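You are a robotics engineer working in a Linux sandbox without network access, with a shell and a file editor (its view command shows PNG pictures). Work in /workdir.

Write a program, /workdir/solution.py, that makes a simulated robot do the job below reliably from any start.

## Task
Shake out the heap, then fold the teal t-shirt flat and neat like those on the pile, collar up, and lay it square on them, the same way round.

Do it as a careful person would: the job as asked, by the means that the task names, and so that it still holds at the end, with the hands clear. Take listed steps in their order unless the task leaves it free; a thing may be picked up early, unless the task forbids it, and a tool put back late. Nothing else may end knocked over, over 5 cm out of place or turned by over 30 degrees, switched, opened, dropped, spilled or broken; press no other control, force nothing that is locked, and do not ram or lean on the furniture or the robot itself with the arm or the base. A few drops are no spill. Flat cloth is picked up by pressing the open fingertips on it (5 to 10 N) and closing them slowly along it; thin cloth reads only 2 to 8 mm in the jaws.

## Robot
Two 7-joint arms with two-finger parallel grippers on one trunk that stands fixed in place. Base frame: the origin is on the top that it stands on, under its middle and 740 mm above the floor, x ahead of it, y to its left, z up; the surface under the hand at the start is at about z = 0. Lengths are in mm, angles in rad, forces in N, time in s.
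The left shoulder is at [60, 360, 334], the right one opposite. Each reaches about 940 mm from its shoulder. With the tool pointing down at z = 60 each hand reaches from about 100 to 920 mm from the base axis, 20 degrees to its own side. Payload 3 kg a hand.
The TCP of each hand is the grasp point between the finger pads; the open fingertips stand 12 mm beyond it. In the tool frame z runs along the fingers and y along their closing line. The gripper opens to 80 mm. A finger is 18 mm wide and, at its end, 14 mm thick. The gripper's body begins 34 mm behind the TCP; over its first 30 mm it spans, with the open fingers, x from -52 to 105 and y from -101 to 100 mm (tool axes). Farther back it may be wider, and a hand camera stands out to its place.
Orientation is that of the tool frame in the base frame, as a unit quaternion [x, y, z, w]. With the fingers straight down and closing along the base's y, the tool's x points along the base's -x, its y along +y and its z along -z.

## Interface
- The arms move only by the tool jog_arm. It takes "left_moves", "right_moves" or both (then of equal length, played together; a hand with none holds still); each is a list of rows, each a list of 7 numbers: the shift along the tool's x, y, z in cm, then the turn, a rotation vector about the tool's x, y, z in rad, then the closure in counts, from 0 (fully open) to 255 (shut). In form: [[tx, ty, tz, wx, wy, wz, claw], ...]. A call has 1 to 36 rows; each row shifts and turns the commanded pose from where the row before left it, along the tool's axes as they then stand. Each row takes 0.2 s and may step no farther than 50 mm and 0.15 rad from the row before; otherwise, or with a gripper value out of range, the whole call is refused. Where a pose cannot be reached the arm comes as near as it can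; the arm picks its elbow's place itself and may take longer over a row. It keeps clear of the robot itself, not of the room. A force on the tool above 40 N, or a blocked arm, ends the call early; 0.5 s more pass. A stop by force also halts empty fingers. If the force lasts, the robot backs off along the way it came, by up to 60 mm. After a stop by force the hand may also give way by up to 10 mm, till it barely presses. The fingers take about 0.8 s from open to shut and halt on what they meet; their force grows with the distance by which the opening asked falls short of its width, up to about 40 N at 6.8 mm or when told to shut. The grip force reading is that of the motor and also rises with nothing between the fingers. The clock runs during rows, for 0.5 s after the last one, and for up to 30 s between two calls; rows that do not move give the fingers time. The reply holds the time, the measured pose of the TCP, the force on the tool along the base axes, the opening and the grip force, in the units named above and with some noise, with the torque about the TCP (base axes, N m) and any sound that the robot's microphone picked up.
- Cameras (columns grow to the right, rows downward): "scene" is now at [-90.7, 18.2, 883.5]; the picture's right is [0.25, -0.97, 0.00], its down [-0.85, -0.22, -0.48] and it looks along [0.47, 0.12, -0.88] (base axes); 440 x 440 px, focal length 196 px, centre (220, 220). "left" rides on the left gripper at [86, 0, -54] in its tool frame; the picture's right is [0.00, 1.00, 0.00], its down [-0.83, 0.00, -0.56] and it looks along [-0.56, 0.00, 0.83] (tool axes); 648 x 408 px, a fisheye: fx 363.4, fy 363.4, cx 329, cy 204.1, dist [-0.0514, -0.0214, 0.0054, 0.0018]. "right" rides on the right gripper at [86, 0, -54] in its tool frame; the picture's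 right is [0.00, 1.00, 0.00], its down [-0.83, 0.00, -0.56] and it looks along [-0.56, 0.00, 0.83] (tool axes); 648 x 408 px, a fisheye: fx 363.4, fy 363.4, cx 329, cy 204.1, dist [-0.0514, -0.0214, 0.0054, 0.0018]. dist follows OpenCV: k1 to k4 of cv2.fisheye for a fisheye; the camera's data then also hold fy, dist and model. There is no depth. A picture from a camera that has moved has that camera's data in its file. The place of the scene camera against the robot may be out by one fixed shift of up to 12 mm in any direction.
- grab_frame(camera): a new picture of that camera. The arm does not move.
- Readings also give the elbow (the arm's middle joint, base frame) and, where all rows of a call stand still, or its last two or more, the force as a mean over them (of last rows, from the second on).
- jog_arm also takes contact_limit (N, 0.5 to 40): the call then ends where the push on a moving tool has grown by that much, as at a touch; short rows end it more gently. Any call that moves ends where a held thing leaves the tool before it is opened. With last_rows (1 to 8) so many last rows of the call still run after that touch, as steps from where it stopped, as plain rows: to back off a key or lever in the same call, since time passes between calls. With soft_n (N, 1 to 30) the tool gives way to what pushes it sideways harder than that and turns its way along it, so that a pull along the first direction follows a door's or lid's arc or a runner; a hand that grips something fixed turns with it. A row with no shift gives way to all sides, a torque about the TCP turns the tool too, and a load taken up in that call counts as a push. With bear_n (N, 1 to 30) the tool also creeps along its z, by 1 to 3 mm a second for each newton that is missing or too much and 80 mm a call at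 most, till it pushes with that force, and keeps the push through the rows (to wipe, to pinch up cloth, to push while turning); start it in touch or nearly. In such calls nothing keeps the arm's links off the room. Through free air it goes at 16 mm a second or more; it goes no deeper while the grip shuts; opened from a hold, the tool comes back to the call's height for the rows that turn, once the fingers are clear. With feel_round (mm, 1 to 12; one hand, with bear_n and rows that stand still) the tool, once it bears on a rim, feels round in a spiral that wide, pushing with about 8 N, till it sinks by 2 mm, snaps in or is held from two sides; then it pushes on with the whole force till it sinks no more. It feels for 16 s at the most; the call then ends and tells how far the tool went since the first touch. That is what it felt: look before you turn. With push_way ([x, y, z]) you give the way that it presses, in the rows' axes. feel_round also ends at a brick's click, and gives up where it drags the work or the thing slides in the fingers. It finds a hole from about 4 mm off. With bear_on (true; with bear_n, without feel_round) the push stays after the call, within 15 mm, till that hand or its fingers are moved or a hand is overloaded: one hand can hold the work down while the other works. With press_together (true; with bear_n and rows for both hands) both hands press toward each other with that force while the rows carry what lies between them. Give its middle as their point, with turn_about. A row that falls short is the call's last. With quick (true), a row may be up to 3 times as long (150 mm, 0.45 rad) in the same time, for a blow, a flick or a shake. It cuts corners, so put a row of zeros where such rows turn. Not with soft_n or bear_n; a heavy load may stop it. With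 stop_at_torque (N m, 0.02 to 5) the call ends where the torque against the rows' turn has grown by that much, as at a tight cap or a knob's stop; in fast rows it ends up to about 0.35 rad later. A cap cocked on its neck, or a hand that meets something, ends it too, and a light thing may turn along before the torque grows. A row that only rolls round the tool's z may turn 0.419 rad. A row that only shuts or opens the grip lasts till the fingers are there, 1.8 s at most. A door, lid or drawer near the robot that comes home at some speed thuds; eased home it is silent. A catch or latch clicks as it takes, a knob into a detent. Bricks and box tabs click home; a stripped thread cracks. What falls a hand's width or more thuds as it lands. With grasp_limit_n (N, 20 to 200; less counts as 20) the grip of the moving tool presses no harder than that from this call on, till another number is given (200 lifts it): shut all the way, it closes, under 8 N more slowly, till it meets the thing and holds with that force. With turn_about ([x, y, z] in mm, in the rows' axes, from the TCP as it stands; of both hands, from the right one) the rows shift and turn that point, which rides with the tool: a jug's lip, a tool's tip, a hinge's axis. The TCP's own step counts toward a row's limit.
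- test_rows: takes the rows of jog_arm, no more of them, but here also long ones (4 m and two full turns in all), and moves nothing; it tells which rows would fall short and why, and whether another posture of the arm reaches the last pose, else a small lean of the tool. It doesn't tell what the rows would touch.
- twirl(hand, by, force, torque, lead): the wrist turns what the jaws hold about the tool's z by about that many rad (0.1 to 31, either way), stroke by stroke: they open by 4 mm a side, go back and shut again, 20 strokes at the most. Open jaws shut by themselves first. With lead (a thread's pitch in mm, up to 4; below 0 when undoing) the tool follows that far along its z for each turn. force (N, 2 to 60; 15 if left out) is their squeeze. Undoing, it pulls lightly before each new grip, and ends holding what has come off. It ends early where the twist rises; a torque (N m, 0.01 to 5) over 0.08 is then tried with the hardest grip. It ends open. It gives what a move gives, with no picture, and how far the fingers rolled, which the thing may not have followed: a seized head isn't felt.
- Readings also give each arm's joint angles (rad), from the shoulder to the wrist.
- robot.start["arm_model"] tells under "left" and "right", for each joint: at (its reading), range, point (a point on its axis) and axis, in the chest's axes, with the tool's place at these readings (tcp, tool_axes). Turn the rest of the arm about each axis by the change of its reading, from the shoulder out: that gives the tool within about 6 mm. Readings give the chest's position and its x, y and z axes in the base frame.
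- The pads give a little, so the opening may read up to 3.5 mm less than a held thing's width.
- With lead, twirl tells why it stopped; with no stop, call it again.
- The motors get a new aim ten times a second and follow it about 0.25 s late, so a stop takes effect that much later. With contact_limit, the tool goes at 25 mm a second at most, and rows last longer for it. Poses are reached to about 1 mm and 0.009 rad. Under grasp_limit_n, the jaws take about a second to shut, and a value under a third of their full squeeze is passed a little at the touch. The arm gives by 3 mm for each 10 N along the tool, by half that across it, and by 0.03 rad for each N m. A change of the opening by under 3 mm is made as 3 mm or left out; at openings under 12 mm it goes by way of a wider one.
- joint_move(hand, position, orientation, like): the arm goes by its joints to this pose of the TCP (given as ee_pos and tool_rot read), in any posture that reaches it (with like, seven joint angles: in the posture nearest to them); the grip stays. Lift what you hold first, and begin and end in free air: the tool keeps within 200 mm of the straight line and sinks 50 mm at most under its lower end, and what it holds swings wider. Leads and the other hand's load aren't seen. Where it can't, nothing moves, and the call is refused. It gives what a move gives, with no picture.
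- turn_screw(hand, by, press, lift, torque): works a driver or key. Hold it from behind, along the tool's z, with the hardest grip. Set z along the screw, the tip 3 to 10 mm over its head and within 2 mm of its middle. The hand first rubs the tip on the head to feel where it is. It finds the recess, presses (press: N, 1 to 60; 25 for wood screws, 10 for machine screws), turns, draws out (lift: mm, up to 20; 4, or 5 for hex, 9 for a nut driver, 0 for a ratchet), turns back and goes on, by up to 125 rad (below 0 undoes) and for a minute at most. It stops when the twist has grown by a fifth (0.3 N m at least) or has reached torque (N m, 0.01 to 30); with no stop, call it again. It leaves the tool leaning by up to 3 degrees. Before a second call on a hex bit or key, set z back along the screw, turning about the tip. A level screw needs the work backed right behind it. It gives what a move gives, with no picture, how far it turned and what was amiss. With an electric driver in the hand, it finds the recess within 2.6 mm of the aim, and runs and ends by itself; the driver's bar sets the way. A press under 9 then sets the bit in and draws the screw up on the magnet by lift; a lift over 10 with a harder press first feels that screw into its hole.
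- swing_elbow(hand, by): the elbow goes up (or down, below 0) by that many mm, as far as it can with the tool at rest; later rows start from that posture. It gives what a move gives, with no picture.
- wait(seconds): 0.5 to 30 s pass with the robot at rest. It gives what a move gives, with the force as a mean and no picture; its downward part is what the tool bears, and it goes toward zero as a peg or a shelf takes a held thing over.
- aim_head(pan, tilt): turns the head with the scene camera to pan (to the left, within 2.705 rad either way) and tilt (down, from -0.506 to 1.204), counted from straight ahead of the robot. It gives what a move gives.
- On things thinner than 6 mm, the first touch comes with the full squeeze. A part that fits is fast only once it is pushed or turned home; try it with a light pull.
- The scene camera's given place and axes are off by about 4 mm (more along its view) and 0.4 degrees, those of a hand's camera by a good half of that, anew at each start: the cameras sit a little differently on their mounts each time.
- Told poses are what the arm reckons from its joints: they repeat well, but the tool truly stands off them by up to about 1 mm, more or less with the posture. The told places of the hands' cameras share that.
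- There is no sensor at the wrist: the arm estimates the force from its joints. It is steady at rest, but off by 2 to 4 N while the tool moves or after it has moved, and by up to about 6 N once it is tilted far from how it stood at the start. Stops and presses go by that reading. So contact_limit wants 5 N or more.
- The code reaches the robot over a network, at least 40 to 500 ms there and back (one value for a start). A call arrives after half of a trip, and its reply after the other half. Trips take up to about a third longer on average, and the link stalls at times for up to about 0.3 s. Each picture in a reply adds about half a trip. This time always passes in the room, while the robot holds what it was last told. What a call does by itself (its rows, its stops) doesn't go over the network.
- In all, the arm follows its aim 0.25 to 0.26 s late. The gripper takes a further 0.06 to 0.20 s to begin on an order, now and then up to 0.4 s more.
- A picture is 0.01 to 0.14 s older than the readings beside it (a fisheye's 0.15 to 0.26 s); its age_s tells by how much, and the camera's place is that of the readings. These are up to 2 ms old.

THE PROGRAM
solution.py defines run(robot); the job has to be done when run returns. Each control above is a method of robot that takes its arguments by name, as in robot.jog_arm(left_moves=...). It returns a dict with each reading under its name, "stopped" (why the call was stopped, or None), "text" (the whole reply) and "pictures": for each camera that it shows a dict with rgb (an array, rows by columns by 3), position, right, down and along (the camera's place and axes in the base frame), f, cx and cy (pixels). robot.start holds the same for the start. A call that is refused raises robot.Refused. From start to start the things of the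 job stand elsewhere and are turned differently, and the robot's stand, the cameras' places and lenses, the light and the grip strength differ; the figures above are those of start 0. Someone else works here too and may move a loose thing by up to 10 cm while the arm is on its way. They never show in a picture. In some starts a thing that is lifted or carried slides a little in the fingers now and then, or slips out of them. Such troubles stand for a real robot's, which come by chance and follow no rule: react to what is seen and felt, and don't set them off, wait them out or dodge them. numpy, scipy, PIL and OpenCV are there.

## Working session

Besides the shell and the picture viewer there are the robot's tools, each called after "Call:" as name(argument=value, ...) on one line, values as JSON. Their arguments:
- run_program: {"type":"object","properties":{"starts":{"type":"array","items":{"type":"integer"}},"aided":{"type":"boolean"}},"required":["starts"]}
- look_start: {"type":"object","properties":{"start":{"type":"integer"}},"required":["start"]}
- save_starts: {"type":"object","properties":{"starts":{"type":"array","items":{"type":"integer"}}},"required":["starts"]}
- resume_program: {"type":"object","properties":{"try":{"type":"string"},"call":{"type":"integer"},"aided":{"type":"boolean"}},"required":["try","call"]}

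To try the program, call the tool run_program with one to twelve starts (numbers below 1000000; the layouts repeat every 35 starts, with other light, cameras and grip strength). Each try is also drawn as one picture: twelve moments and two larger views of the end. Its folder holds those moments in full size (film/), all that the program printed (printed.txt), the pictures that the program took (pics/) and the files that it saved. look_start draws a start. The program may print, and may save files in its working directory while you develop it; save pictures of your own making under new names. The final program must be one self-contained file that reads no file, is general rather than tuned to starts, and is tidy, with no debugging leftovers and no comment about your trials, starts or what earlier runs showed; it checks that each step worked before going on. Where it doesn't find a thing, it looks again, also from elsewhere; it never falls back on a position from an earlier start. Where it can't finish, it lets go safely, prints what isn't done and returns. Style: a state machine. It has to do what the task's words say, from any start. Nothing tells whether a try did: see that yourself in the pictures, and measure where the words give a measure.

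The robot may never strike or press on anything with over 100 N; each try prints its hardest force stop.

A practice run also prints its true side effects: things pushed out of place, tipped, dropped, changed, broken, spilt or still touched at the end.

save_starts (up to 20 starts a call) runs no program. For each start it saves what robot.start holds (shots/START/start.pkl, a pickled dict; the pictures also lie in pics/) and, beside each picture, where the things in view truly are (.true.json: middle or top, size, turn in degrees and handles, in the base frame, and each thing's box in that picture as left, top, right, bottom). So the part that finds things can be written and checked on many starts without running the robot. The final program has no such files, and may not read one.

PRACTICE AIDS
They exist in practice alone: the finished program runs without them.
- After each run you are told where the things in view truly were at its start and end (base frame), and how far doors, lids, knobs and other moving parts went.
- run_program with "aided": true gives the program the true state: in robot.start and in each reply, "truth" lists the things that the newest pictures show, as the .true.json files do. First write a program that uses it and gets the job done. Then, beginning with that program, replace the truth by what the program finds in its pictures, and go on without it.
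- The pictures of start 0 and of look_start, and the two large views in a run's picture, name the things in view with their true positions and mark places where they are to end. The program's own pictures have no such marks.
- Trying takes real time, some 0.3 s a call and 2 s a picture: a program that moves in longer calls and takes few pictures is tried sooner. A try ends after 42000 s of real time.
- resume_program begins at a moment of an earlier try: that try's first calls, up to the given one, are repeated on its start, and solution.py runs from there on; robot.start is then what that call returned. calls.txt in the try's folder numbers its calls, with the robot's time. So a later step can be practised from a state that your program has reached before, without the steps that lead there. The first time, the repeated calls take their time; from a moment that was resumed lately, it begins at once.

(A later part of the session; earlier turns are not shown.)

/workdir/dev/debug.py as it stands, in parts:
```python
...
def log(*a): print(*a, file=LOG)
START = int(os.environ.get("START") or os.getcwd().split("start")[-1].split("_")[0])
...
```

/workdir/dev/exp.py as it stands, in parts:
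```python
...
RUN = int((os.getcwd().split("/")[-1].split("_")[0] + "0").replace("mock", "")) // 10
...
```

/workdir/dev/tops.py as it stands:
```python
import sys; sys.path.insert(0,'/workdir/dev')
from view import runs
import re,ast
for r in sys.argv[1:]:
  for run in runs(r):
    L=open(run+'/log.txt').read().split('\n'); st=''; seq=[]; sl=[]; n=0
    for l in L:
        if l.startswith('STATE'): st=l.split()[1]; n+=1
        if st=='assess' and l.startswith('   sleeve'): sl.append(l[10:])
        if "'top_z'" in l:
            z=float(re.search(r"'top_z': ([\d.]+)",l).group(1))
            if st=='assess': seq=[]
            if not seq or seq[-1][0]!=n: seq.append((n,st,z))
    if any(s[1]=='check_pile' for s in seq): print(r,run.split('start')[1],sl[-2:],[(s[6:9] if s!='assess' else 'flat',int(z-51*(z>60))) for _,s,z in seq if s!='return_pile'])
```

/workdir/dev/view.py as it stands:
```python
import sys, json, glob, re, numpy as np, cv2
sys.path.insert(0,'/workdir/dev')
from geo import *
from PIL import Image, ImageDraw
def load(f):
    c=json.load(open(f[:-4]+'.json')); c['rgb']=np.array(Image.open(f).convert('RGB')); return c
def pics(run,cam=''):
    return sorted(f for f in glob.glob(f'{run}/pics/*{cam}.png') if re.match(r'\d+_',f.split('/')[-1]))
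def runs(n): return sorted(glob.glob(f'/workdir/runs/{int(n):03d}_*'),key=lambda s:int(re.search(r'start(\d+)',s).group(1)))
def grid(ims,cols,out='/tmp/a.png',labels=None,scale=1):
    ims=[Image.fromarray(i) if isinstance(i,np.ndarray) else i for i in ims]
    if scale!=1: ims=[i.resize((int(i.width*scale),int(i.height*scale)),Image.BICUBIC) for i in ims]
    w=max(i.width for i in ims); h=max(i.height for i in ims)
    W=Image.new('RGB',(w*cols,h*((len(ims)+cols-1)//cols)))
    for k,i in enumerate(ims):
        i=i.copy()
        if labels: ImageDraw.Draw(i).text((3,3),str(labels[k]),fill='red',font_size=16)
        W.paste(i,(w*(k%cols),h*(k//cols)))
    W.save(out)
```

Call:
run_program(starts=[71,72,73,75,76,77,78,79,80,83,100,102], aided=true)

```text
start 71: the program ran to its end; ended at 404 s after 136 calls; force stops 0; side effects: none; picture: runs/036_start71/film.png
truly, at the start (base frame, mm): teal t-shirt middle [275.0, -82.0, 32.0], its own corners (two of the hem, then the upper outer ends) [[350.0, -105.0, 1.0], [280.0, -88.0, 1.0], [263.0, 28.0, 1.0], [299.0, -173.0, 1.0]], the middle of its top edge [204.0, -31.0, 5.0], 21% lying open; folded teal t-shirt middle [560.0, 90.0, 40.0], turned 44.0 degrees; folded teal t-shirt middle [552.0, 96.0, 19.0], turned 41.0 degrees; shirt board middle [561.0, 82.0, 5.0], turned 42.0 degrees
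truly, at the end (base frame, mm): teal t-shirt middle [575.0, 79.0, 66.0], its own corners (two of the hem, then the upper outer ends) [[469.0, 104.0, 53.0], [555.0, 163.0, 60.0], [535.0, 115.0, 74.0], [579.0, 115.0, 70.0]], the middle of its top edge [487.0, 149.0, 52.0], 27% lying open
pick_up make_room spread turn_over fold_side fold_side fold_half carry return_pile return_pile

start 72: the program ran to its end; ended at 612 s after 238 calls; force stops 1, the hardest at 48 N; side effects: shirt on the floor; shirt board was pushed out of place; picture: runs/036_start72/film.png
truly, at the start (base frame, mm): teal t-shirt middle [322.0, 14.0, 32.0], its own corners (two of the hem, then the upper outer ends) [[370.0, -50.0, 1.0], [323.0, 6.0, 1.0], [377.0, 110.0, 1.0], [289.0, -75.0, 1.0]], the middle of its top edge [294.0, 96.0, 5.0], 21% lying open; folded teal t-shirt middle [542.0, 146.0, 40.0], turned 33.0 degrees; folded teal t-shirt middle [537.0, 154.0, 19.0], turned 30.0 degrees; shirt board middle [542.0, 137.0, 5.0], turned 32.0 degrees
truly, at the end (base frame, mm): teal t-shirt middle [483.0, -205.0, -713.0], its own corners (two of the hem, then the upper outer ends) [[456.0, -357.0, -738.0], [459.0, -295.0, -690.0], [497.0, -217.0, -730.0], [565.0, -245.0, -728.0]], the middle of its top edge [514.0, -162.0, -738.0], 20% lying open
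pick_up make_room spread turn_over fold_side fold_side fold_half carry take_off !the right hand has no cloth take_off make_room pick_up !the shirt is not to be seen pick_up !the shirt is not to be seen pick_up !the shirt is not to be seen pick_up !the shirt is not to be seen pick_up !the shirt is not to be seen pick_up !the shirt is not to be seen

start 73: the program ran to its end; ended at 810 s after 240 calls; force stops 0; side effects: none; picture: runs/036_start73/film.png
truly, at the start (base frame, mm): teal t-shirt middle [411.0, -26.0, 32.0], its own corners (two of the hem, then the upper outer ends) [[489.0, -44.0, 1.0], [417.0, -31.0, 1.0], [392.0, 83.0, 1.0], [442.0, -116.0, 1.0]], the middle of its top edge [338.0, 20.0, 5.0], 21% lying open; folded teal t-shirt middle [458.0, 379.0, 40.0], turned 83.0 degrees; folded teal t-shirt middle [448.0, 382.0, 19.0], turned 81.0 degrees; shirt board middle [465.0, 373.0, 5.0], turned 82.0 degrees
truly, at the end (base frame, mm): teal t-shirt middle [411.0, -64.0, 10.0], its own corners (two of the hem, then the upper outer ends) [[188.0, -26.0, 7.0], [281.0, 109.0, 2.0], [542.0, -46.0, 1.0], [481.0, -193.0, 21.0]], the middle of its top edge [545.0, -109.0, 36.0], 68% lying open; folded teal t-shirt middle [459.0, 379.0, 40.0], turned 83.0 degrees; folded teal t-shirt middle [448.0, 382.0, 19.0], turned 81.0 degrees; shirt board middle [465.0, 373.0, 5.0], turned 82.0 degrees
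pick_up make_room spread turn_over turn_over turn_over turn_over fold_side fold_side fold_half carry take_off make_room spread regrip turn_over turn_over turn_over turn_over

start 75: the program ran to its end; ended at 807 s after 226 calls; force stops 0; side effects: none; picture: runs/036_start75/film.png
truly, at the start (base frame, mm): teal t-shirt middle [373.0, 26.0, 32.0], its own corners (two of the hem, then the upper outer ends) [[449.0, 3.0, 1.0], [378.0, 20.0, 1.0], [360.0, 136.0, 1.0], [398.0, -65.0, 1.0]], the middle of its top edge [302.0, 76.0, 5.0], 21% lying open; folded teal t-shirt middle [435.0, 383.0, 40.0], turned 103.0 degrees; folded teal t-shirt middle [424.0, 371.0, 19.0], turned 100.0 degrees; shirt board middle [442.0, 380.0, 5.0], turned 102.0 degrees
truly, at the end (base frame, mm): teal t-shirt middle [405.0, -56.0, 10.0], its own corners (two of the hem, then the upper outer ends) [[355.0, -292.0, 2.0], [522.0, -255.0, 5.0], [424.0, 88.0, 30.0], [334.0, 49.0, 4.0]], the middle of its top edge [416.0, 47.0, 8.0], 73% lying open; folded teal t-shirt middle [436.0, 379.0, 40.0], turned 106.0 degrees; folded teal t-shirt middle [426.0, 368.0, 19.0], turned 104.0 degrees; shirt board middle [444.0, 376.0, 5.0], turned 105.0 degrees
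pick_up make_room spread turn_over fold_side fold_side fold_half carry take_off make_room spread regrip turn_over turn_over turn_over turn_over turn_over

start 76: the program ran to its end; ended at 416 s after 134 calls; force stops 0; side effects: none; picture: runs/036_start76/film.png
truly, at the start (base frame, mm): teal t-shirt middle [415.0, -51.0, 32.0], its own corners (two of the hem, then the upper outer ends) [[491.0, -29.0, 1.0], [422.0, -53.0, 1.0], [345.0, 35.0, 1.0], [485.0, -114.0, 1.0]], the middle of its top edge [328.0, -47.0, 5.0], 21% lying open; folded teal t-shirt middle [432.0, 236.0, 40.0], turned 81.0 degrees; folded teal t-shirt middle [422.0, 239.0, 19.0], turned 79.0 degrees; shirt board middle [438.0, 230.0, 5.0], turned 80.0 degrees
truly, at the end (base frame, mm): teal t-shirt middle [459.0, 235.0, 66.0], its own corners (two of the hem, then the upper outer ends) [[363.0, 194.0, 60.0], [399.0, 297.0, 54.0], [417.0, 228.0, 62.0], [437.0, 254.0, 59.0]], the middle of its top edge [345.0, 248.0, 52.0], 27% lying open
pick_up make_room spread turn_over fold_side fold_side fold_half carry return_pile return_pile

start 77: the program ran to its end; ended at 423 s after 132 calls; force stops 0; side effects: none; picture: runs/036_start77/film.png
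truly, at the start (base frame, mm): teal t-shirt middle [463.0, 22.0, 32.0], its own corners (two of the hem, then the upper outer ends) [[540.0, 39.0, 1.0], [470.0, 20.0, 1.0], [398.0, 112.0, 1.0], [529.0, -45.0, 1.0]], the middle of its top edge [376.0, 31.0, 5.0], 20% lying open; folded teal t-shirt middle [508.0, 458.0, 40.0], turned 75.0 degrees; folded teal t-shirt middle [498.0, 458.0, 19.0], turned 72.0 degrees; shirt board middle [513.0, 452.0, 5.0], turned 74.0 degrees
truly, at the end (base frame, mm): teal t-shirt middle [523.0, 454.0, 66.0], its own corners (two of the hem, then the upper outer ends) [[425.0, 431.0, 55.0], [496.0, 511.0, 63.0], [473.0, 448.0, 67.0], [487.0, 506.0, 65.0]], the middle of its top edge [408.0, 475.0, 52.0], 27% lying open; folded teal t-shirt middle [505.0, 460.0, 40.0], turned 79.0 degrees; folded teal t-shirt middle [496.0, 461.0, 19.0], turned 76.0 degrees; shirt board middle [511.0, 454.0, 5.0], turned 77.0 degrees
pick_up make_room spread turn_over fold_side fold_side fold_half carry return_pile return_pile

start 78: the program ran to its end; ended at 359 s after 127 calls; force stops 0; side effects: none; picture: runs/036_start78/film.png
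truly, at the start (base frame, mm): teal t-shirt middle [350.0, 92.0, 32.0], its own corners (two of the hem, then the upper outer ends) [[429.0, 81.0, 1.0], [356.0, 88.0, 1.0], [321.0, 199.0, 1.0], [389.0, 6.0, 1.0]], the middle of its top edge [273.0, 131.0, 5.0], 20% lying open; folded teal t-shirt middle [384.0, 358.0, 40.0], turned 82.0 degrees; folded teal t-shirt middle [374.0, 362.0, 19.0], turned 79.0 degrees; shirt board middle [390.0, 353.0, 5.0], turned 81.0 degrees
truly, at the end (base frame, mm): teal t-shirt middle [407.0, 358.0, 65.0], its own corners (two of the hem, then the upper outer ends) [[305.0, 301.0, 54.0], [332.0, 401.0, 61.0], [357.0, 354.0, 73.0], [385.0, 395.0, 65.0]], the middle of its top edge [298.0, 364.0, 52.0], 27% lying open; folded teal t-shirt middle [388.0, 361.0, 40.0], turned 85.0 degrees; folded teal t-shirt middle [378.0, 362.0, 19.0], turned 83.0 degrees; shirt board middle [394.0, 355.0, 5.0], turned 84.0 degrees
pick_up make_room spread turn_over fold_side fold_side fold_half carry return_pile return_pile

start 79: the program ran to its end; ended at 855 s after 283 calls; force stops 0; side effects: shirt on the floor; picture: runs/036_start79/film.png
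truly, at the start (base frame, mm): teal t-shirt middle [397.0, -38.0, 32.0], its own corners (two of the hem, then the upper outer ends) [[476.0, -31.0, 1.0], [404.0, -42.0, 1.0], [344.0, 58.0, 1.0], [455.0, -113.0, 1.0]], the middle of its top edge [313.0, -19.0, 5.0], 20% lying open; folded teal t-shirt middle [448.0, 287.0, 40.0], turned 80.0 degrees; folded teal t-shirt middle [438.0, 289.0, 19.0], turned 78.0 degrees; shirt board middle [454.0, 281.0, 5.0], turned 79.0 degrees
truly, at the end (base frame, mm): teal t-shirt middle [758.0, -576.0, -723.0], its own corners (two of the hem, then the upper outer ends) [[776.0, -512.0, -725.0], [665.0, -580.0, -702.0], [619.0, -605.0, -727.0], [943.0, -457.0, -731.0]], the middle of its top edge [743.0, -513.0, -738.0], 30% lying open; folded teal t-shirt middle [448.0, 287.0, 40.0], turned 80.0 degrees
pick_up make_room spread turn_over fold_side fold_side fold_half carry take_off make_room spread regrip turn_over !stopped in row 9 (left hand): the held t make_room spread regrip pick_up make_room spread regrip spread !stopped in row 1 (right hand): the held  make_room spread regrip pick_up make_room spread regrip turn_over pick_up make_room spread !stopped in row 1 (left hand): the held t

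start 80: the program ran to its end; ended at 355 s after 117 calls; force stops 0; side effects: none; picture: runs/036_start80/film.png
truly, at the start (base frame, mm): teal t-shirt middle [391.0, -49.0, 32.0], its own corners (two of the hem, then the upper outer ends) [[469.0, -34.0, 1.0], [398.0, -51.0, 1.0], [330.0, 43.0, 1.0], [455.0, -118.0, 1.0]], the middle of its top edge [305.0, -36.0, 5.0], 20% lying open; folded teal t-shirt middle [448.0, 275.0, 40.0], turned 83.0 degrees; folded teal t-shirt middle [438.0, 279.0, 19.0], turned 80.0 degrees; shirt board middle [454.0, 270.0, 5.0], turned 81.0 degrees
truly, at the end (base frame, mm): teal t-shirt middle [467.0, 272.0, 67.0], its own corners (two of the hem, then the upper outer ends) [[371.0, 239.0, 56.0], [398.0, 323.0, 65.0], [464.0, 242.0, 64.0], [460.0, 292.0, 68.0]], the middle of its top edge [352.0, 294.0, 52.0], 26% lying open; folded teal t-shirt middle [448.0, 275.0, 40.0], turned 83.0 degrees
pick_up make_room spread turn_over fold_side fold_side fold_half carry return_pile

start 83: the program ran to its end; ended at 825 s after 252 calls; force stops 0; side effects: none; picture: runs/036_start83/film.png
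truly, at the start (base frame, mm): teal t-shirt middle [316.0, 87.0, 32.0], its own corners (two of the hem, then the upper outer ends) [[390.0, 59.0, 1.0], [320.0, 81.0, 1.0], [310.0, 197.0, 1.0], [335.0, -6.0, 1.0]], the middle of its top edge [248.0, 141.0, 5.0], 21% lying open; folded teal t-shirt middle [370.0, 405.0, 40.0], turned 94.0 degrees; folded teal t-shirt middle [358.0, 399.0, 19.0], turned 91.0 degrees; shirt board middle [377.0, 401.0, 5.0], turned 93.0 degrees
truly, at the end (base frame, mm): teal t-shirt middle [441.0, -208.0, 17.0], its own corners (two of the hem, then the upper outer ends) [[451.0, -19.0, 2.0], [382.0, -150.0, 2.0], [474.0, -225.0, 8.0], [478.0, -91.0, 1.0]], the middle of its top edge [407.0, -177.0, 15.0], 31% lying open
pick_up make_room spread regrip pick_up make_room spread !the arms cannot reach pick_up make_room spread !the arms cannot reach pick_up make_room spread regrip spread turn_over turn_over turn_over fold_side fold_side fold_half carry !the arms cannot reach pick_up make_room pick_up make_room

start 100: the program ran to its end; ended at 463 s after 166 calls; force stops 0; side effects: none; picture: runs/036_start100/film.png
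truly, at the start (base frame, mm): teal t-shirt middle [341.0, 103.0, 32.0], its own corners (two of the hem, then the upper outer ends) [[418.0, 123.0, 1.0], [348.0, 101.0, 1.0], [273.0, 190.0, 1.0], [410.0, 39.0, 1.0]], the middle of its top edge [254.0, 109.0, 5.0], 20% lying open; folded teal t-shirt middle [395.0, 525.0, 40.0], turned 71.0 degrees; folded teal t-shirt middle [385.0, 522.0, 19.0], turned 68.0 degrees; shirt board middle [400.0, 518.0, 5.0], turned 70.0 degrees
truly, at the end (base frame, mm): teal t-shirt middle [415.0, 516.0, 67.0], its own corners (two of the hem, then the upper outer ends) [[321.0, 479.0, 55.0], [351.0, 580.0, 57.0], [364.0, 487.0, 71.0], [408.0, 563.0, 65.0]], the middle of its top edge [304.0, 556.0, 52.0], 27% lying open; folded teal t-shirt middle [401.0, 519.0, 40.0], turned 73.0 degrees; folded teal t-shirt middle [391.0, 518.0, 19.0], turned 71.0 degrees; shirt board middle [406.0, 513.0, 5.0], turned 72.0 degrees
pick_up make_room spread !stopped in row 1 (right hand): the held  make_room spread regrip spread turn_over fold_side fold_side fold_half carry return_pile return_pile

start 102: the program ran to its end; ended at 803 s after 253 calls; force stops 1, the hardest at 50 N; side effects: shirt board was pushed out of place; picture: runs/036_start102/film.png
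truly, at the start (base frame, mm): teal t-shirt middle [339.0, 95.0, 32.0], its own corners (two of the hem, then the upper outer ends) [[418.0, 96.0, 1.0], [345.0, 91.0, 1.0], [294.0, 196.0, 1.0], [390.0, 15.0, 1.0]], the middle of its top edge [256.0, 121.0, 5.0], 20% lying open; folded teal t-shirt middle [386.0, 377.0, 40.0], turned 97.0 degrees; folded teal t-shirt middle [374.0, 368.0, 19.0], turned 94.0 degrees; shirt board middle [393.0, 373.0, 5.0], turned 96.0 degrees
truly, at the end (base frame, mm): teal t-shirt middle [301.0, 113.0, 14.0], its own corners (two of the hem, then the upper outer ends) [[370.0, -43.0, 8.0], [176.0, -75.0, 19.0], [406.0, 75.0, 7.0], [425.0, 227.0, 3.0]], the middle of its top edge [334.0, 249.0, 13.0], 45% lying open
pick_up make_room spread turn_over turn_over turn_over brush_sleeve brush_sleeve fold_side fold_side fold_half !the arms cannot follow the way fold_half !a hand fell short of its way pick_up make_room pick_up make_room spread regrip turn_over pick_up make_room spread
```

```bash
cd /workdir; python3 dev/skew.py 036; grep -a -E "onpile|fault" runs/036_start*/log.txt | grep -a -B2 fault | sed 's/runs.036_start//; s/.log.txt//' | grep -v '^--' | cut -c1-120; cat dev/seq.py
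```

```text
036  71 neck  -95,  -4 ->  -98,  -1 | cor   99, -86   95,  95 -102, -85  -91,  82 ->   97, -85  103,  93  -90, -89  -88,  91 | hem [-41.  36.] [-47.  54.] turn 0.26
036  72 neck  -90,   6 ->  -87,   0 | cor  102, -83   97,  94 -107, -83 -110,  96 ->  109, -78  108,  87  -73, -85  -89,  77 | hem [-26.  60.] [-42.  65.] turn 0.17
036  72 neck  -90,   6 ->  -77,   2 | cor  102, -83   97,  94 -107, -83 -110,  96 ->  110, -79  110,  89  -77, -72  -89,  67 | hem [-26.  60.] [-33.  59.] turn 0.17
036  73 neck  -87,   1 ->  -88,  -6 | cor  102, -81  104,  92 -106, -66  -95,  79 ->  116, -78  104,  91  -72, -95  -85,  82 | hem [-22.  26.] [-32.  42.] turn 0.44
036  75 neck  -84,  -2 ->  -88,  -4 | cor  103, -82   96,  88 -104, -75 -103,  68 ->  114, -80  108,  85  -88, -91  -75,  98 | hem [-1. 32.] [-38.  98.] turn 0.79
036  76 neck  -90,   7 ->  -95,   9 | cor  103, -78   96,  96  -99, -61  -87,  86 ->  110, -77  106,  91  -83, -77  -85,  94 | hem [-13.  46.] [-42.  63.] turn 0.36
036  77 neck -100,  -5 ->  -99,  -3 | cor   98, -88   91,  91  -84, -91  -92,  88 ->   96, -88  107,  81  -94, -92  -88,  94 | hem [-15.  30.] [-43.  49.] turn 0.19
036  78 neck  -95,   0 ->  -92,  -2 | cor  100, -89   96,  90 -107, -82 -101,  81 ->  109, -80  104,  83  -76,-102  -84,  81 | hem [-26.  49.] [-65.  37.] turn 0.33
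036  79 neck  -92,  13 -> -100,   0 | cor   92, -91  112,  90 -106, -55  -84,  87 ->  107, -78  103,  90  -83,-103  -96,  77 | hem [ 6. 70.] [-54.  38.] turn 0.25
036  80 neck  -96,   3 ->  -95,   8 | cor  102, -87  104,  84 -108, -63  -87,  78 ->  112, -76  107,  82  -80, -85  -87,  84 | hem [-16.  53.] [-44.  42.] turn 0.30
036 100 neck -103,   5 -> -100,   8 | cor  103, -82   97,  94  -99, -79  -97,  83 ->  102, -81  102,  88  -91, -79  -97,  88 | hem [-31.  38.] [-60.  46.] turn 0.17
100:   onpile [-114. -101.] [116.  94.] print [-5.  6.] neck [-102.    6.]
100:   onpile [-113. -100.] [119.  98.] print [-3. 17.] neck [-100.   15.]
100:   fault None
71:   onpile [-111.  -99.] [117.  99.] print [ -2. -11.] neck [-103.   -5.]
71:   onpile [-112.  -97.] [116.  98.] print [-2. -4.] neck [-99.  -6.]
71:   fault None
72:   onpile [-111.  -93.] [119. 100.] print [ 6. -3.] neck [-91. -12.]
72:   onpile [-111.  -94.] [119. 100.] print [7. 6.] neck [-91.  -4.]
72:   fault None
72:   onpile [-111.  -94.] [121.  98.] print [ 4. -5.] neck [-105.   -3.]
72:   onpile [-111.  -93.] [120.  96.] print [5. 8.] neck [-104.   -5.]
72:   fault None
73:   onpile [-109.  -97.] [120.  92.] print [7. 4.] neck [-89. -14.]
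73:   onpile [-109. -100.] [118.  88.] print [3. 4.] neck [-88.  -8.]
73:   fault None
75:   onpile [-109.  -98.] [121. 102.] print [  9. -13.] neck [-73. -14.]
75:   onpile [-110.  -99.] [123. 103.] print [ 17. -12.] neck [-73.  -7.]
75:   fault None
76:   onpile [-110.  -91.] [126. 100.] print [9. 2.] neck [-90.   0.]
76:   onpile [-111.  -95.] [125.  99.] print [7. 9.] neck [-91.   6.]
76:   fault None
77:   onpile [-113. -103.] [131.  96.] print [ -2. -14.] neck [-97.  -9.]
77:   onpile [-112.  -97.] [131.  98.] print [-1.  0.] neck [-99.  -2.]
77:   fault None
78:   onpile [-107. -105.] [124.  95.] print [ 6. -8.] neck [-89. -14.]
78:   onpile [-109. -103.] [123.  97.] print [ 7. -2.] neck [-86.  -7.]
78:   fault None
79:   onpile [-111. -107.] [116.  92.] print [ 0. -6.] neck [-97.  -5.]
79:   onpile [-111. -110.] [116.  91.] print [0. 1.] neck [-98.  -1.]
79:   fault the shirt sticks out over the pile's edge
80:   onpile [-108.  -94.] [125.  94.] print [6. 0.] neck [-93.   0.]
80:   onpile [-109.  -94.] [125.  92.] print [4. 8.] neck [-93.   7.]
80:   fault None
"""seq.py RUN START... : top views of each hand picture of a try, with the state it was taken in"""
import sys; sys.path.insert(0,'/workdir/dev')
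from view import *
def states(run):
    out={}; st=''
    for l in open(run+'/log.txt'):
        if l.startswith('STATE'): st=l.split()[1]
        m=re.match(r"\s+(\d+) grab_frame \{'camera': '(\w+)'",l)
        if m: out[int(m.group(1))]=(st,m.group(2))
    return out
def hand_pics(run):
    st=[(k,v) for k,v in sorted(states(run).items()) if v[1]!='scene']
    fs=[f for f in pics(run) if 'scene' not in f and not f.split('/')[-1].startswith('000')]
    return [(k,v[0],f) for (k,v),f in zip(st,fs)]
if __name__=='__main__':
    ims=[];lab=[]
    for s in sys.argv[2:]:
        run=f'/workdir/runs/{int(sys.argv[1]):03d}_start{s}'
        hp=hand_pics(run)
        for i,(k,st,f) in enumerate(hp):
            if st=='survey' or (i+1<len(hp) and hp[i+1][0]==k+2 and hp[i+1][1]==st and st!='check') or k<9: continue
            c=load(f); p=c['position']; ims.append(top(c,p[0]-300,p[0]+300,p[1]-300,p[1]+300,res=2.4)); lab.append(f'{s} {k} {st}')
    grid(ims,6,labels=lab)
```

```bash
cd /workdir && grep -a -H "fall short" runs/036_start*/log.txt | sed 's/runs.036_start//; s/.log.txt//' | cut -c1-420; python3 dev/tops.py 036
```

```text
102:   136 test_rows left hand would fall short: row 16 (row 16: the arm would meet the other arm; short by 10.0 mm and 0.0 rad; another posture of the arm reaches the last pose)
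102:   141 test_rows left hand would fall short: row 15 (row 15: the arm would meet the other arm; short by 10.0 mm and 0.0 rad; another posture of the arm reaches the last pose)
102:   146 test_rows left hand would fall short: row 12 (row 12: the arm would meet the other arm; short by 20.0 mm and 0.0 rad; another posture of the arm reaches the last pose)
102:   151 test_rows left hand would fall short: row 15 (row 15: the arm would meet the other arm; short by 10.0 mm and 0.0 rad; another posture of the arm reaches the last pose)
83:   214 test_rows left hand would fall short: row 8 (row 8: the arm would meet the robot's body; short by 37.0 mm and 0.0 rad; another posture of the arm reaches the last pose)
83:right hand would fall short: row 8 (row 8: the arm would meet the other arm; short by 21.0 mm and 0.017 rad; no clear posture reaches the last pose from here)
83:   219 test_rows left hand would fall short: row 2, 8 (row 2: the arm would meet the other arm; short by 23.0 mm and 0.0 rad; another posture of the arm reaches the last pose)
036 71 ['[323. 203.]', '[ 307. -226.]'] [('flat', 32), ('sid', 36), ('sid', 33), ('pac', 46), ('pac', 46), ('pil', 38)]Traceback (most recent call last):
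  File "/workdir/dev/tops.py", line 11, in <module>
    z=float(re.search(r"'top_z': ([\d.]+)",l).group(1))
            ^^^^^^^^^^^^^^^^^^^^^^^^^^^^^^^^^^^^^^^
AttributeError: 'NoneType' object has no attribute 'group'
```

```bash
cd /workdir && python3 dev/seq.py 036 79 && cp /tmp/a.png /tmp/b.png
```

```text
(no output)
```

View /tmp/b.png

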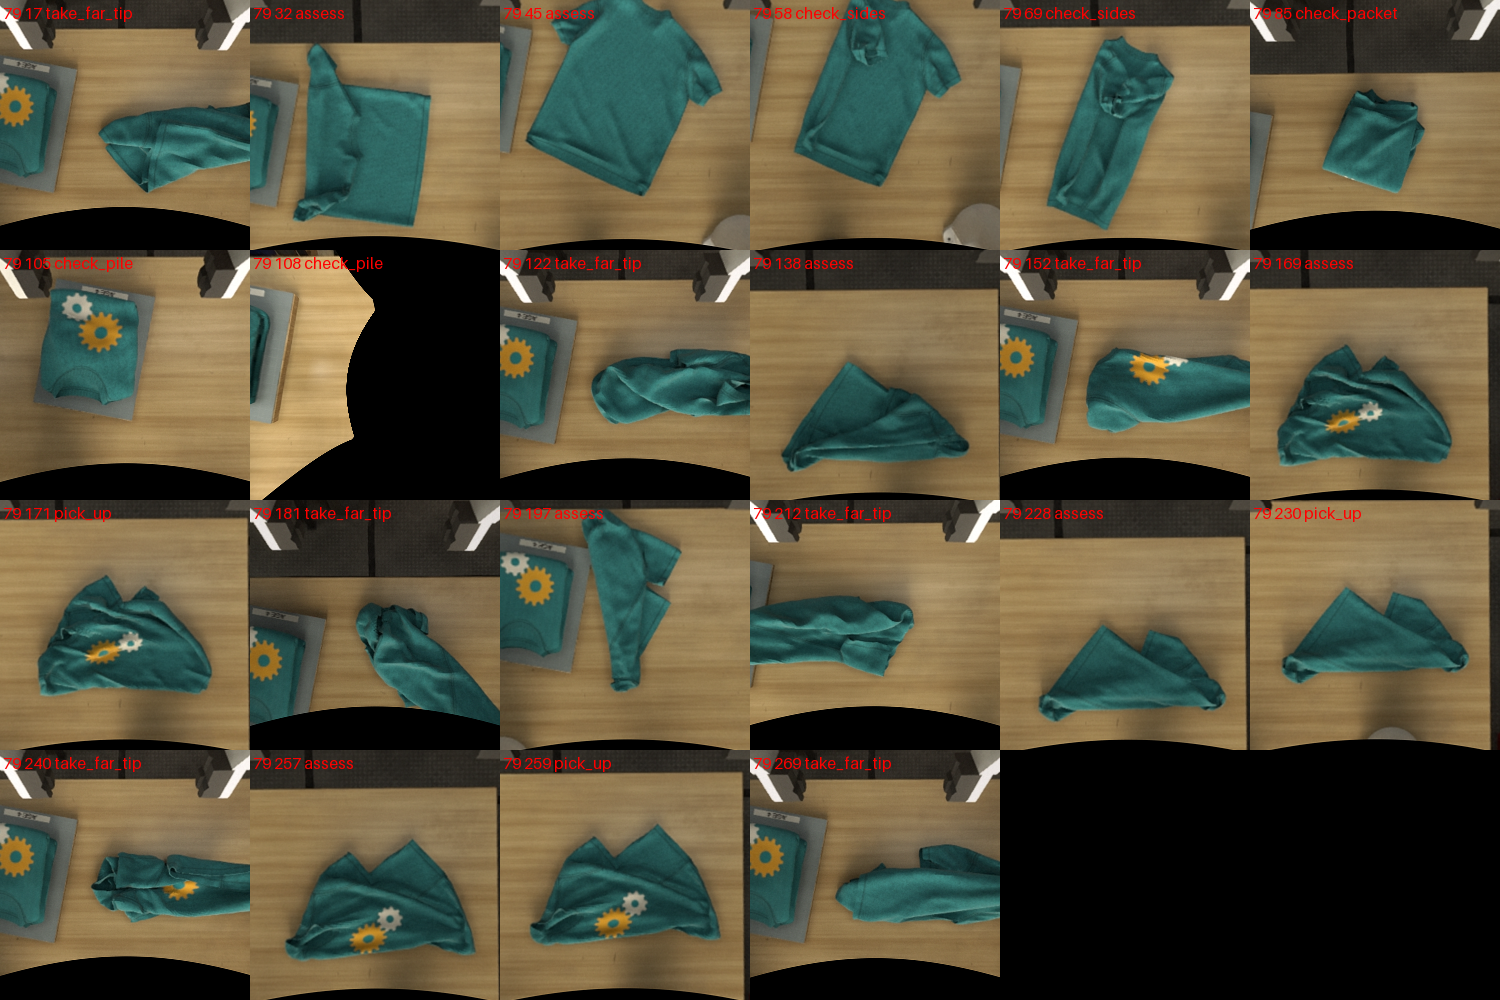

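```bash
cd /workdir && cat > dev/lg.sh <<'E'
#!/bin/bash
# lg.sh RUN START FROM TO : the log between two call numbers, shortened
awk -v a=$3 -v b=$4 '{ if ($1 ~ /^[0-9]+$/) n=$1; if (n>=a && n<=b) print }' /workdir/runs/$1_start$2/log.txt | grep -a -v -E "^   (pile|truepile)" | sed -E "s/, 'q', \[[^]]*\]//g; s/real [0-9]+ ?//; s/: the force on the tool[^(]*//; s/; the commanded pose[^(]*//; s/\{'corners.*//; s/array//g; s/ +/ /g" | cut -c1-${5:-190}
E
chmod +x dev/lg.sh; dev/lg.sh 036 79 269 290; echo; dev/lg.sh 036 79 169 170; dev/lg.sh 036 79 228 229;  dev/lg.sh 036 79 257 258; dev/lg.sh 036 79 138 146;  dev/lg.sh 036 79 197 208
```

```text
 269 grab_frame {'camera': 'left'} 
 hold [22.92] {'left': ([413.97, 92.52, 18. , -2.5 , 0. , 0. ]), 'right': ([ 419.7, -278.7, 127.5, 0. , 0. , 0. ])}
 270 jog 22 t 824.2 ('l', [413, 93, 111], 79.5, [1, 1, -1]) 
 271 jog 3 t 825.3 ('l', [413, 93, 22], 39.7, [2, -1, 0]) 
 272 jog 36 t 829.2 stopped in row 16 (left hand)('l', [413, 93, 19], 39.4, [0, 0, 3]) 
 273 jog 8 t 837.1 ('l', [414, 92, 18], 5.2, [-1, -2, 4]) 
STATE spread call 273 t 837.1 
 search [ 614.46 -280.96 3.22] 28.7 cpu 1.3
 hold [36.05] {'left': ([509.49, 19.53, 323. , -2.48, 0. , 0. ]), 'right': ([ 526.29, -373.13, 323. , 0.03, 0.2 , 0. ])}
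 274 jog 13 t 841.5 ('l', [625, -69, 378], 4.6, [0, -1, -2]) ('r', [658, -488, 379], 5.2, [0, 1, 0]) 
 275 jog 1 t 842.3 ('l', [624, -59, 378], 4.3, [1, -3, -1]) ('r', [659, -498, 380], 5.5, [-1, 1, 0]) 
 276 jog 1 t 843.6 ('l', [623, -50, 378], 4.6, [2, -6, 1]) ('r', [660, -507, 380], 4.1, [0, 4, 1]) 
 277 jog 1 t 844.3 ('l', [622, -40, 378], 4.1, [-1, -5, 0]) ('r', [660, -516, 380], 4.1, [0, 4, 1]) 
 278 jog 1 t 845.3 stopped in row 1 (left hand): the held thing left the tool('l', [622, -28, 378], 0.0, [2, -2, -1]) ('r', [661, -528, 380], 3.5, [0, 1, 0]) 
TROUBLE stopped in row 1 (left hand): the held thing left the tool
STATE recover call 278 t 845.3 
 279 jog 6 t 847.1 ('r', [661, -528, 121], 3.5, [0, 0, 1]) 
 280 jog 1 t 848.2 ('l', [622, -28, 378], 40.0, [2, -2, -1]) ('r', [660, -528, 120], 39.7, [0, 0, 0]) 
 281 jog 3 t 849.4 ('l', [622, -28, 378], 40.0, [2, -2, -2]) ('r', [661, -528, 200], 39.7, [0, -1, 1]) 
 282 joint_move {'hand': 'left', 'position': [340.0, 540.0, 380.0], 'like': [-0.5713374798336268, 0.0, 0.0, 2.6, -0.1, 0.3, -0.2713374798336268], 'orientation': [-0.14943813247359922, 0.9887
 283 joint_move {'hand': 'right', 'position': [340.0, -540.0, 380.0], 'like': [-0.5713374798336268, 0.0, 0.0, 2.6, -0.1, 0.3, -0.2713374798336268], 'orientation': [0.14943813247359922, 0.988

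 169 grab_frame {'camera': 'right'} 
STATE regrip call 169 t 512.8 
 hold [-0.33] {'left': ([ 519.61, -251.13, 16. , -1.79, 0. , 0. ]), 'right': ([ 285.67, -480.05, 16. , -0.77, 0.4 , 0. ])}
STATE pick_up call 169 t 512.8 
 170 jog 2 t 514.1 ('l', [341, 540, 380], 80.0, [0, 1, -3]) ('r', [475, -300, 515], 79.8, [0, 0, 1]) 
 228 grab_frame {'camera': 'right'} 
STATE regrip call 228 t 688.6 
STATE pick_up call 228 t 688.6 
 229 jog 2 t 689.8 ('l', [341, 539, 379], 80.0, [1, 1, -3]) ('r', [430, -324, 514], 80.0, [1, -1, 1]) 
 257 grab_frame {'camera': 'right'} 
STATE regrip call 257 t 767.7 
STATE turn_over call 257 t 767.7 
 search [232.78 10.46 5.66] -105.4 cpu 6.7
 hold [-113.39] {'left': ([ 533.41, -396.07, 16. , -4.19, 0.4 , 0. ]), 'right': ([ 295.71, -526.15, 16. , 0.52, 0. , 0. ])}
STATE pick_up call 257 t 767.7 
 258 jog 1 t 777.2 ('l', [340, 540, 380], 79.5, [0, 0, -1]) ('r', [486, -315, 514], 79.8, [-1, 0, 0]) 
 138 grab_frame {'camera': 'right'} 
STATE regrip call 138 t 410.7 
STATE turn_over call 138 t 410.7 
 chose [249.64 -0.43 -0.44] 15.7 {'left': ([289.51, -90.85, 16. , -0.5 , 0. , 0. ]), 'right': ([ 487. , -229.32, 16. , 2.64, 0. , 0. ])}
 139 jog 23 t 419.3 ('l', [290, -91, 111], 79.5, [0, -1, 0]) ('r', [482, -229, 111], 79.8, [0, -1, 1]) 
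 140 jog 4 t 421.4 ('l', [289, -92, 20], 30.2, [-1, 1, 0]) ('r', [486, -229, 20], 29.9, [0, 0, 1]) 
 141 jog 36 t 424.6 stopped in row 13 (left hand)('l', [289, -92, 19], 29.9, [1, -1, 3]) ('r', [486, -230, 17], 29.9, [1, -1, 0]) 
 142 jog 36 t 427.9 stopped in row 14 (right hand)('r', [487, -229, 15], 30.2, [0, -1, 2]) 
 143 jog 8 t 440.3 ('l', [289, -93, 18], 2.3, [0, -2, 3]) ('r', [487, -229, 15], 2.6, [-1, -2, 6]) 
 144 jog 25 t 442.6 stopped in row 9 (left hand): the held thing left the tool('l', [442, -58, 377], 0.9, [0, 0, -2]) ('r', [522, -291, 375], 2.6, [0, 0, -1]) 
TROUBLE stopped in row 9 (left hand): the held thing left the tool
STATE recover call 144 t 442.6 
 145 jog 1 t 443.8 ('l', [442, -58, 376], 39.7, [0, 0, -2]) 
 146 jog 1 t 444.5 ('l', [442, -58, 376], 39.7, [0, 0, -2]) 
STATE make_room call 146 t 444.5 
 search [269.61 -2.89 -0.62] 18.1 cpu 10.4
STATE shake call 146 t 444.5 
 search [420. 120. -1.57] 49.6 cpu 1.1
 hold [38.78] {'right': ([420. , 120. , 610. , 0. , -0.27, -0.36])}
 197 grab_frame {'camera': 'right'} 
STATE regrip call 197 t 595.1 
 hold [38.55] {'left': ([258.59, 75.12, 16. , -2.13, 0. , 0. ]), 'right': ([566.75, -53.9 , 16. , 0.26, 0. , 0. ])}
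 198 jog 18 t 599.8 ('l', [259, 75, 108], 79.5, [0, 1, -1]) ('r', [566, -56, 110], 80.0, [1, -1, 0]) 
 199 jog 4 t 601.1 ('l', [260, 76, 20], 39.7, [1, 0, 0]) ('r', [566, -54, 20], 40.0, [0, 0, 2]) 
 200 jog 36 t 605.5 stopped in row 19 (left hand)('l', [260, 76, 18], 39.4, [-1, 0, 0]) ('r', [566, -54, 15], 40.0, [0, 0, 2]) 
 201 jog 36 t 608.7 stopped in row 13 (right hand)('r', [566, -53, 15], 40.0, [0, 0, 2]) 
 202 jog 8 t 616.5 ('l', [261, 75, 17], 7.5, [-1, 0, 4]) ('r', [566, -53, 15], 4.3, [-1, 1, 5]) 
STATE spread call 202 t 616.5 
 search [ 616.33 -292.67 3.21] 27.5 cpu 1.2
 hold [34.99] {'left': ([403.88, 16.39, 323. , -2.63, 0. , 0. ]), 'right': ([ 629.96, -266.01, 323. , -0.24, 0.2 , 0. ])}
 203 jog 18 t 622.0 ('l', [631, -92, 378], 6.7, [-1, -4, -1]) ('r', [656, -488, 378], 4.6, [0, 2, 0]) 
 204 jog 1 t 622.9 stopped in row 1 (right hand): the held thing left the tool('l', [630, -81, 378], 6.7, [1, -2, -1]) ('r', [657, -499, 379], 0.0, [0, 0, 1]) 
TROUBLE stopped in row 1 (right hand): the held thing left the tool
STATE recover call 204 t 622.9 
 205 jog 1 t 624.0 ('r', [657, -499, 379], 40.0, [0, 0, 1]) 
 206 jog 1 t 624.8 ('r', [657, -499, 379], 40.0, [0, 0, 1]) 
STATE make_room call 206 t 624.8 
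 search [269.61 -2.89 -0.62] 18.1 cpu 9.4
STATE shake call 206 t 624.8 
 search [ 406.82 -204.2 1.58] 47.9 cpu 1.0
 hold [38.13] {'left': ([ 406.82, -204.2 , 610. , -3.14, 0.31, -0.51])}
 207 jog 8 t 637.6 ('r', [339, -540, 380], 80.0, [-1, 0, 0]) 
 208 jog 8 t 639.8 ('l', [406, -203, 610], 6.4, [2, -1, -3]) 
```

```bash
cd /workdir && python3 dev/seq.py 036 102 && cp /tmp/a.png /tmp/b.png; awk '{ if ($1 ~ /^[0-9]+$/) n=$1; if (n>=130 && n<=172) print }' runs/036_start102/log.txt | grep -a -v "^   truepile" | sed -E "s/real [0-9]+ ?//; s/: the force on the tool[^(]*//; s/; the commanded pose[^(]*//; s/\{'corners.*//; s/'orientation.*//; s/array//g; s/([0-9]\.[0-9]{2})[0-9]+/\1/g; s/ +/ /g" | cut -c1-230
```

```text
 130 jog 17 t 436.8 ('l', [341, 540, 379], 79.6, [-1, -2, 1], 'q', [-0.2, -0.8, -0.3, 2.6, -0.2, 1.3, -0.1]) ('r', [447, -67, 513], 80.0, [-2, 2, 2], 'q', [0.0, 0.0, 0.5, 1.5, 0.2, 2.0, 0.6]) 
 131 grab_frame {'camera': 'right'} 
 sides [1, -1] [[83, 91, 92, 91, 91], [86, 90, 91, 89, 88]] collar [[428, 50], [431, -50]]
 pile [361.27 555.12 0.13] frame [196.89 54.26 -0.45] None
STATE fold_half call 131 t 436.8 
 hold [-1.01] {'left': ([230.44, 112.69, 19. , -2.02, 0. , 0. ]), 'right': ([176.09, -12.06, 19. , 1.13, -0. , -0. ])}
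 132 jog 17 t 442.2 ('l', [246, 149, 112], 79.6, [-2, -1, 2], 'q', [1.7, -0.4, -1.1, 3.0, -0.9, 0.5, -0.6]) ('r', [160, -50, 110], 80.0, [1, 1, 0], 'q', [0.4, -0.2, 0.9, 2.9, 0.5, 0.3, -0.2]) 
 133 joint_move {'hand': 'left', 'position': [230.44, 112.68, 110.0], 'like': [0.96, 0.0, 0.0, 2.6, -0.1, 0.3, -1.04], 
 134 joint_move {'hand': 'right', 'position': [176.08, -12.05, 110.0], 'like': [1.24, 0.0, 0.0, 2.6, -0.1, 0.3, 0.12], 
 135 jog 1 t 449.5 ('l', [230, 113, 110], 79.6, [0, -1, 1], 'q', [0.6, -0.2, 0.4, 3.0, 0.3, 0.3, -1.2]) ('r', [177, -12, 110], 80.0, [-1, 1, 1], 'q', [1.1, -0.0, 0.1, 2.8, 0.0, 0.3, 0.1]) 
 136 test_rows left hand would fall short: row 16 (row 16: the arm would meet the other arm; short by 10.0 mm and 0.0 rad; another posture of the arm reaches the last pose)
 hold [-10.61] {'left': ([230.44, 112.69, 19. , -1.62, 0. , 0. ]), 'right': ([176.09, -12.06, 19. , 1.13, -0. , -0. ])}
 137 jog 3 t 451.8 ('l', [246, 149, 110], 79.6, [0, -1, 1], 'q', [0.0, -0.4, 1.1, 3.0, 0.9, 0.4, -1.4]) ('r', [159, -48, 110], 80.0, [0, 1, 1], 'q', [1.2, -0.1, 0.1, 3.0, 0.1, 0.3, 0.1]) 
 138 joint_move {'hand': 'left', 'position': [230.44, 112.68, 110.0], 'like': [0.96, 0.0, 0.0, 2.6, -0.1, 0.3, -0.64], 
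 139 joint_move {'hand': 'right', 'position': [176.08, -12.05, 110.0], 'like': [1.24, 0.0, 0.0, 2.6, -0.1, 0.3, 0.12], 
 140 jog 1 t 456.4 ('l', [231, 113, 110], 79.6, [-1, -1, 0], 'q', [0.6, -0.2, 0.4, 3.0, 0.3, 0.3, -0.8]) ('r', [176, -12, 110], 80.0, [-1, 0, 1], 'q', [1.1, -0.0, 0.1, 2.8, 0.0, 0.3, 0.1]) 
 141 test_rows left hand would fall short: row 15 (row 15: the arm would meet the other arm; short by 10.0 mm and 0.0 rad; another posture of the arm reaches the last pose)
 hold [-11.41] {'left': ([230.44, 112.69, 19. , -2.42, 0. , 0. ]), 'right': ([176.09, -12.06, 19. , 1.13, -0. , -0. ])}
 142 jog 6 t 459.1 ('l', [246, 149, 110], 79.6, [-1, -1, 1], 'q', [0.0, -0.4, 1.1, 3.0, 0.9, 0.4, -2.2]) ('r', [161, -49, 110], 80.0, [1, 2, 0], 'q', [1.2, -0.1, 0.1, 3.0, 0.1, 0.3, 0.1]) 
 143 joint_move {'hand': 'left', 'position': [230.44, 112.68, 110.0], 'like': [0.96, 0.0, 0.0, 2.6, -0.1, 0.3, -1.44], 
 144 joint_move {'hand': 'right', 'position': [176.08, -12.05, 110.0], 'like': [1.24, 0.0, 0.0, 2.6, -0.1, 0.3, 0.12], 
 145 jog 1 t 465.0 ('l', [230, 113, 110], 79.6, [-1, 0, 0], 'q', [1.2, -0.2, -0.3, 3.0, -0.2, 0.3, -1.3]) ('r', [176, -12, 110], 80.0, [-1, 1, 0], 'q', [1.1, -0.0, 0.1, 2.8, 0.0, 0.3, 0.1]) 
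 146 test_rows left hand would fall short: row 12 (row 12: the arm would meet the other arm; short by 20.0 mm and 0.0 rad; another posture of the arm reaches the last pose)
 hold [-13.01] {'left': ([230.44, 112.69, 19. , -2.02, 0. , 0. ]), 'right': ([176.09, -12.06, 19. , 1.13, -0. , -0. ])}
 147 jog 3 t 467.3 ('l', [246, 149, 110], 79.6, [-2, -2, 0], 'q', [1.7, -0.4, -1.1, 3.0, -0.9, 0.4, -0.6]) ('r', [160, -48, 110], 80.0, [1, 2, 1], 'q', [1.2, -0.1, 0.0, 3.0, 0.0, 0.3, 0.1]) 
 148 joint_move {'hand': 'left', 'position': [230.44, 112.68, 110.0], 'like': [0.96, 0.0, 0.0, 2.6, -0.1, 0.3, -1.04], 
 149 joint_move {'hand': 'right', 'position': [176.08, -12.05, 110.0], 'like': [1.24, 0.0, 0.0, 2.6, -0.1, 0.3, 0.12], 
 150 jog 1 t 473.3 ('l', [231, 113, 110], 79.6, [-2, -1, 2], 'q', [0.6, -0.2, 0.4, 3.0, 0.3, 0.3, -1.2]) ('r', [176, -12, 110], 80.0, [0, 1, 0], 'q', [1.2, -0.0, 0.0, 2.8, 0.0, 0.3, 0.1]) 
 151 test_rows left hand would fall short: row 15 (row 15: the arm would meet the other arm; short by 10.0 mm and 0.0 rad; another posture of the arm reaches the last pose)
TROUBLE the arms cannot follow the way
 pile [361.27 555.12 0.13] frame [196.89 54.26 -0.45] None
STATE recover call 151 t 473.3 
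 152 jog 1 t 475.2 ('l', [231, 113, 110], 39.8, [-2, -1, 2], 'q', [0.6, -0.2, 0.4, 3.0, 0.3, 0.3, -1.2]) ('r', [176, -11, 110], 40.2, [-1, 1, 0], 'q', [1.2, -0.0, 0.0, 2.8, 0.0, 0.3, 0.1]) 
 153 jog 3 t 477.5 ('l', [231, 112, 200], 39.8, [-1, -2, 0], 'q', [0.7, -0.6, 0.3, 3.0, 0.3, 0.7, -1.3]) ('r', [176, -13, 200], 40.2, [0, 1, -1], 'q', [1.2, -0.3, 0.1, 2.8, 0.0, 0.7, 0.1]) 
 154 joint_move {'hand': 'left', 'position': [340.0, 540.0, 380.0], 'like': [-0.57, 0.0, 0.0, 2.6, -0.1, 0.3, -0.27], 
 155 joint_move {'hand': 'right', 'position': [340.0, -540.0, 380.0], 'like': [-0.57, 0.0, 0.0, 2.6, -0.1, 0.3, -0.27], 
 pile [361.27 555.12 0.13] frame [196.89 54.26 -0.45] None
STATE check_sides call 155 t 484.6 
 156 jog 13 t 488.5 ('l', [340, 540, 380], 79.6, [-2, -2, 1], 'q', [-0.6, -0.7, 0.0, 2.6, 0.0, 1.3, -0.3]) ('r', [463, -36, 512], 80.0, [0, 1, 0], 'q', [-0.0, 0.2, 0.7, 1.4, 0.2, 2.0, 0.7]) 
 157 joint_move {'hand': 'right', 'position': [463.3, -36.4, 512.3], 'like': [0.67, 0.0, 0.0, 2.6, -0.1, 0.3, 0.67], 
 158 grab_frame {'camera': 'right'} 
 sides [1, -1] [[84, 91, 92, 91, 90], [86, 91, 91, 88, 88]] collar [[428, 51], [430, -51]]
 pile [361.27 555.12 0.13] frame [196.13 54.29 -0.45] None
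STATE fold_half call 158 t 489.9 
 hold [-17.31] {'left': ([228.89, 113.44, 19. , 0.73, 0. , 0. ]), 'right': ([174.09, -12.05, 19. , 1.13, 0. , 0. ])}
 159 jog 12 t 494.2 ('l', [242, 151, 111], 79.6, [-1, -2, 1], 'q', [0.0, -0.4, 1.1, 3.0, 1.0, 0.5, 0.9]) ('r', [156, -48, 110], 80.0, [0, 1, 1], 'q', [0.5, -0.2, 0.9, 2.9, 0.4, 0.3, -0.2]) 
 160 joint_move {'hand': 'left', 'position': [228.89, 113.43, 110.0], 'like': [0.97, 0.0, 0.0, 2.6, -0.1, 0.3, 1.69], 
 161 joint_move {'hand': 'right', 'position': [174.08, -12.05, 110.0], 'like': [1.25, 0.0, 0.0, 2.6, -0.1, 0.3, 0.12], 
 162 jog 1 t 500.2 ('l', [229, 113, 109], 79.6, [-2, -2, 1], 'q', [0.6, -0.2, 0.4, 3.0, 0.3, 0.3, 1.5]) ('r', [174, -11, 110], 80.0, [-1, 0, 0], 'q', [1.1, -0.0, 0.1, 2.8, 0.0, 0.3, 0.1]) 
 163 test_rows every row is in reach
 164 jog 3 t 502.4 ('l', [228, 114, 23], 41.7, [0, -1, 0], 'q', [1.0, 0.3, -0.1, 2.9, -0.5, -0.1, 2.1]) ('r', [174, -13, 22], 42.1, [0, 1, 2], 'q', [1.2, 0.3, 0.0, 2.8, -0.1, 0.1, 0.2]) 
 165 jog 36 t 508.7 stopped in row 27 (right hand)('l', [228, 114, 18], 41.7, [-2, -2, 2], 'q', [1.0, 0.3, -0.1, 3.0, -0.2, -0.1, 1.9]) ('r', [174, -12, 17], 42.1, [-1, 2, 3], 'q', [1.2, 0.3, -0.0, 2.8, -0.1, 0.0, 0.2]) 
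 166 jog 36 t 511.1 stopped in row 7 (left hand)('l', [229, 113, 17], 41.7, [-2, -2, 3], 'q', [1.0, 0.3, -0.1, 3.0, -0.2, -0.1, 1.9]) 
 167 jog 8 t 519.6 ('l', [229, 113, 17], 4.7, [-1, -3, 6], 'q', [1.0, 0.3, -0.1, 3.0, -0.2, -0.1, 1.9]) ('r', [174, -12, 17], 3.9, [0, 1, 5], 'q', [1.3, 0.3, -0.0, 2.8, -0.1, 0.0, 0.2]) 
 168 jog 16 t 524.5 ('l', [561, -40, 79], 2.7, [-1, -2, 0], 'q', [0.4, 0.7, 0.3, 1.8, -0.3, 0.7, 1.6]) ('r', [501, -173, 69], 3.5, [0, 2, 1], 'q', [0.6, 0.3, -0.1, 2.5, 0.1, 0.4, -0.8]) {'left hand out of reach, approached as far 
TROUBLE a hand fell short of its way
 pile [361.27 555.12 0.13] frame [196.13 54.29 -0.45] None
STATE recover call 168 t 524.5 
 169 jog 1 t 526.0 ('l', [560, -40, 79], 39.8, [-1, -1, 0], 'q', [0.4, 0.7, 0.3, 1.8, -0.3, 0.7, 1.6]) ('r', [500, -173, 69], 39.4, [-1, 1, 1], 'q', [0.6, 0.3, -0.1, 2.5, 0.1, 0.4, -0.8]) 
 170 jog 4 t 527.8 ('l', [561, -41, 200], 39.8, [-1, -1, 1], 'q', [0.4, 0.4, 0.4, 1.8, -0.2, 0.9, 1.5]) ('r', [500, -173, 200], 39.4, [0, 1, 0], 'q', [0.6, -0.0, -0.2, 2.5, 0.0, 0.7, -0.7]) 
 171 joint_move {'hand': 'left', 'position': [340.0, 540.0, 380.0], 'like': [-0.57, 0.0, 0.0, 2.6, -0.1, 0.3, -0.27], 
 172 joint_move {'hand': 'right', 'position': [340.0, -540.0, 380.0], 'like': [-0.57, 0.0, 0.0, 2.6, -0.1, 0.3, -0.27], 
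 pile [361.27 555.12 0.13] frame [196.13 54.29 -0.45] None
STATE check_sides call 172 t 534.6 
```

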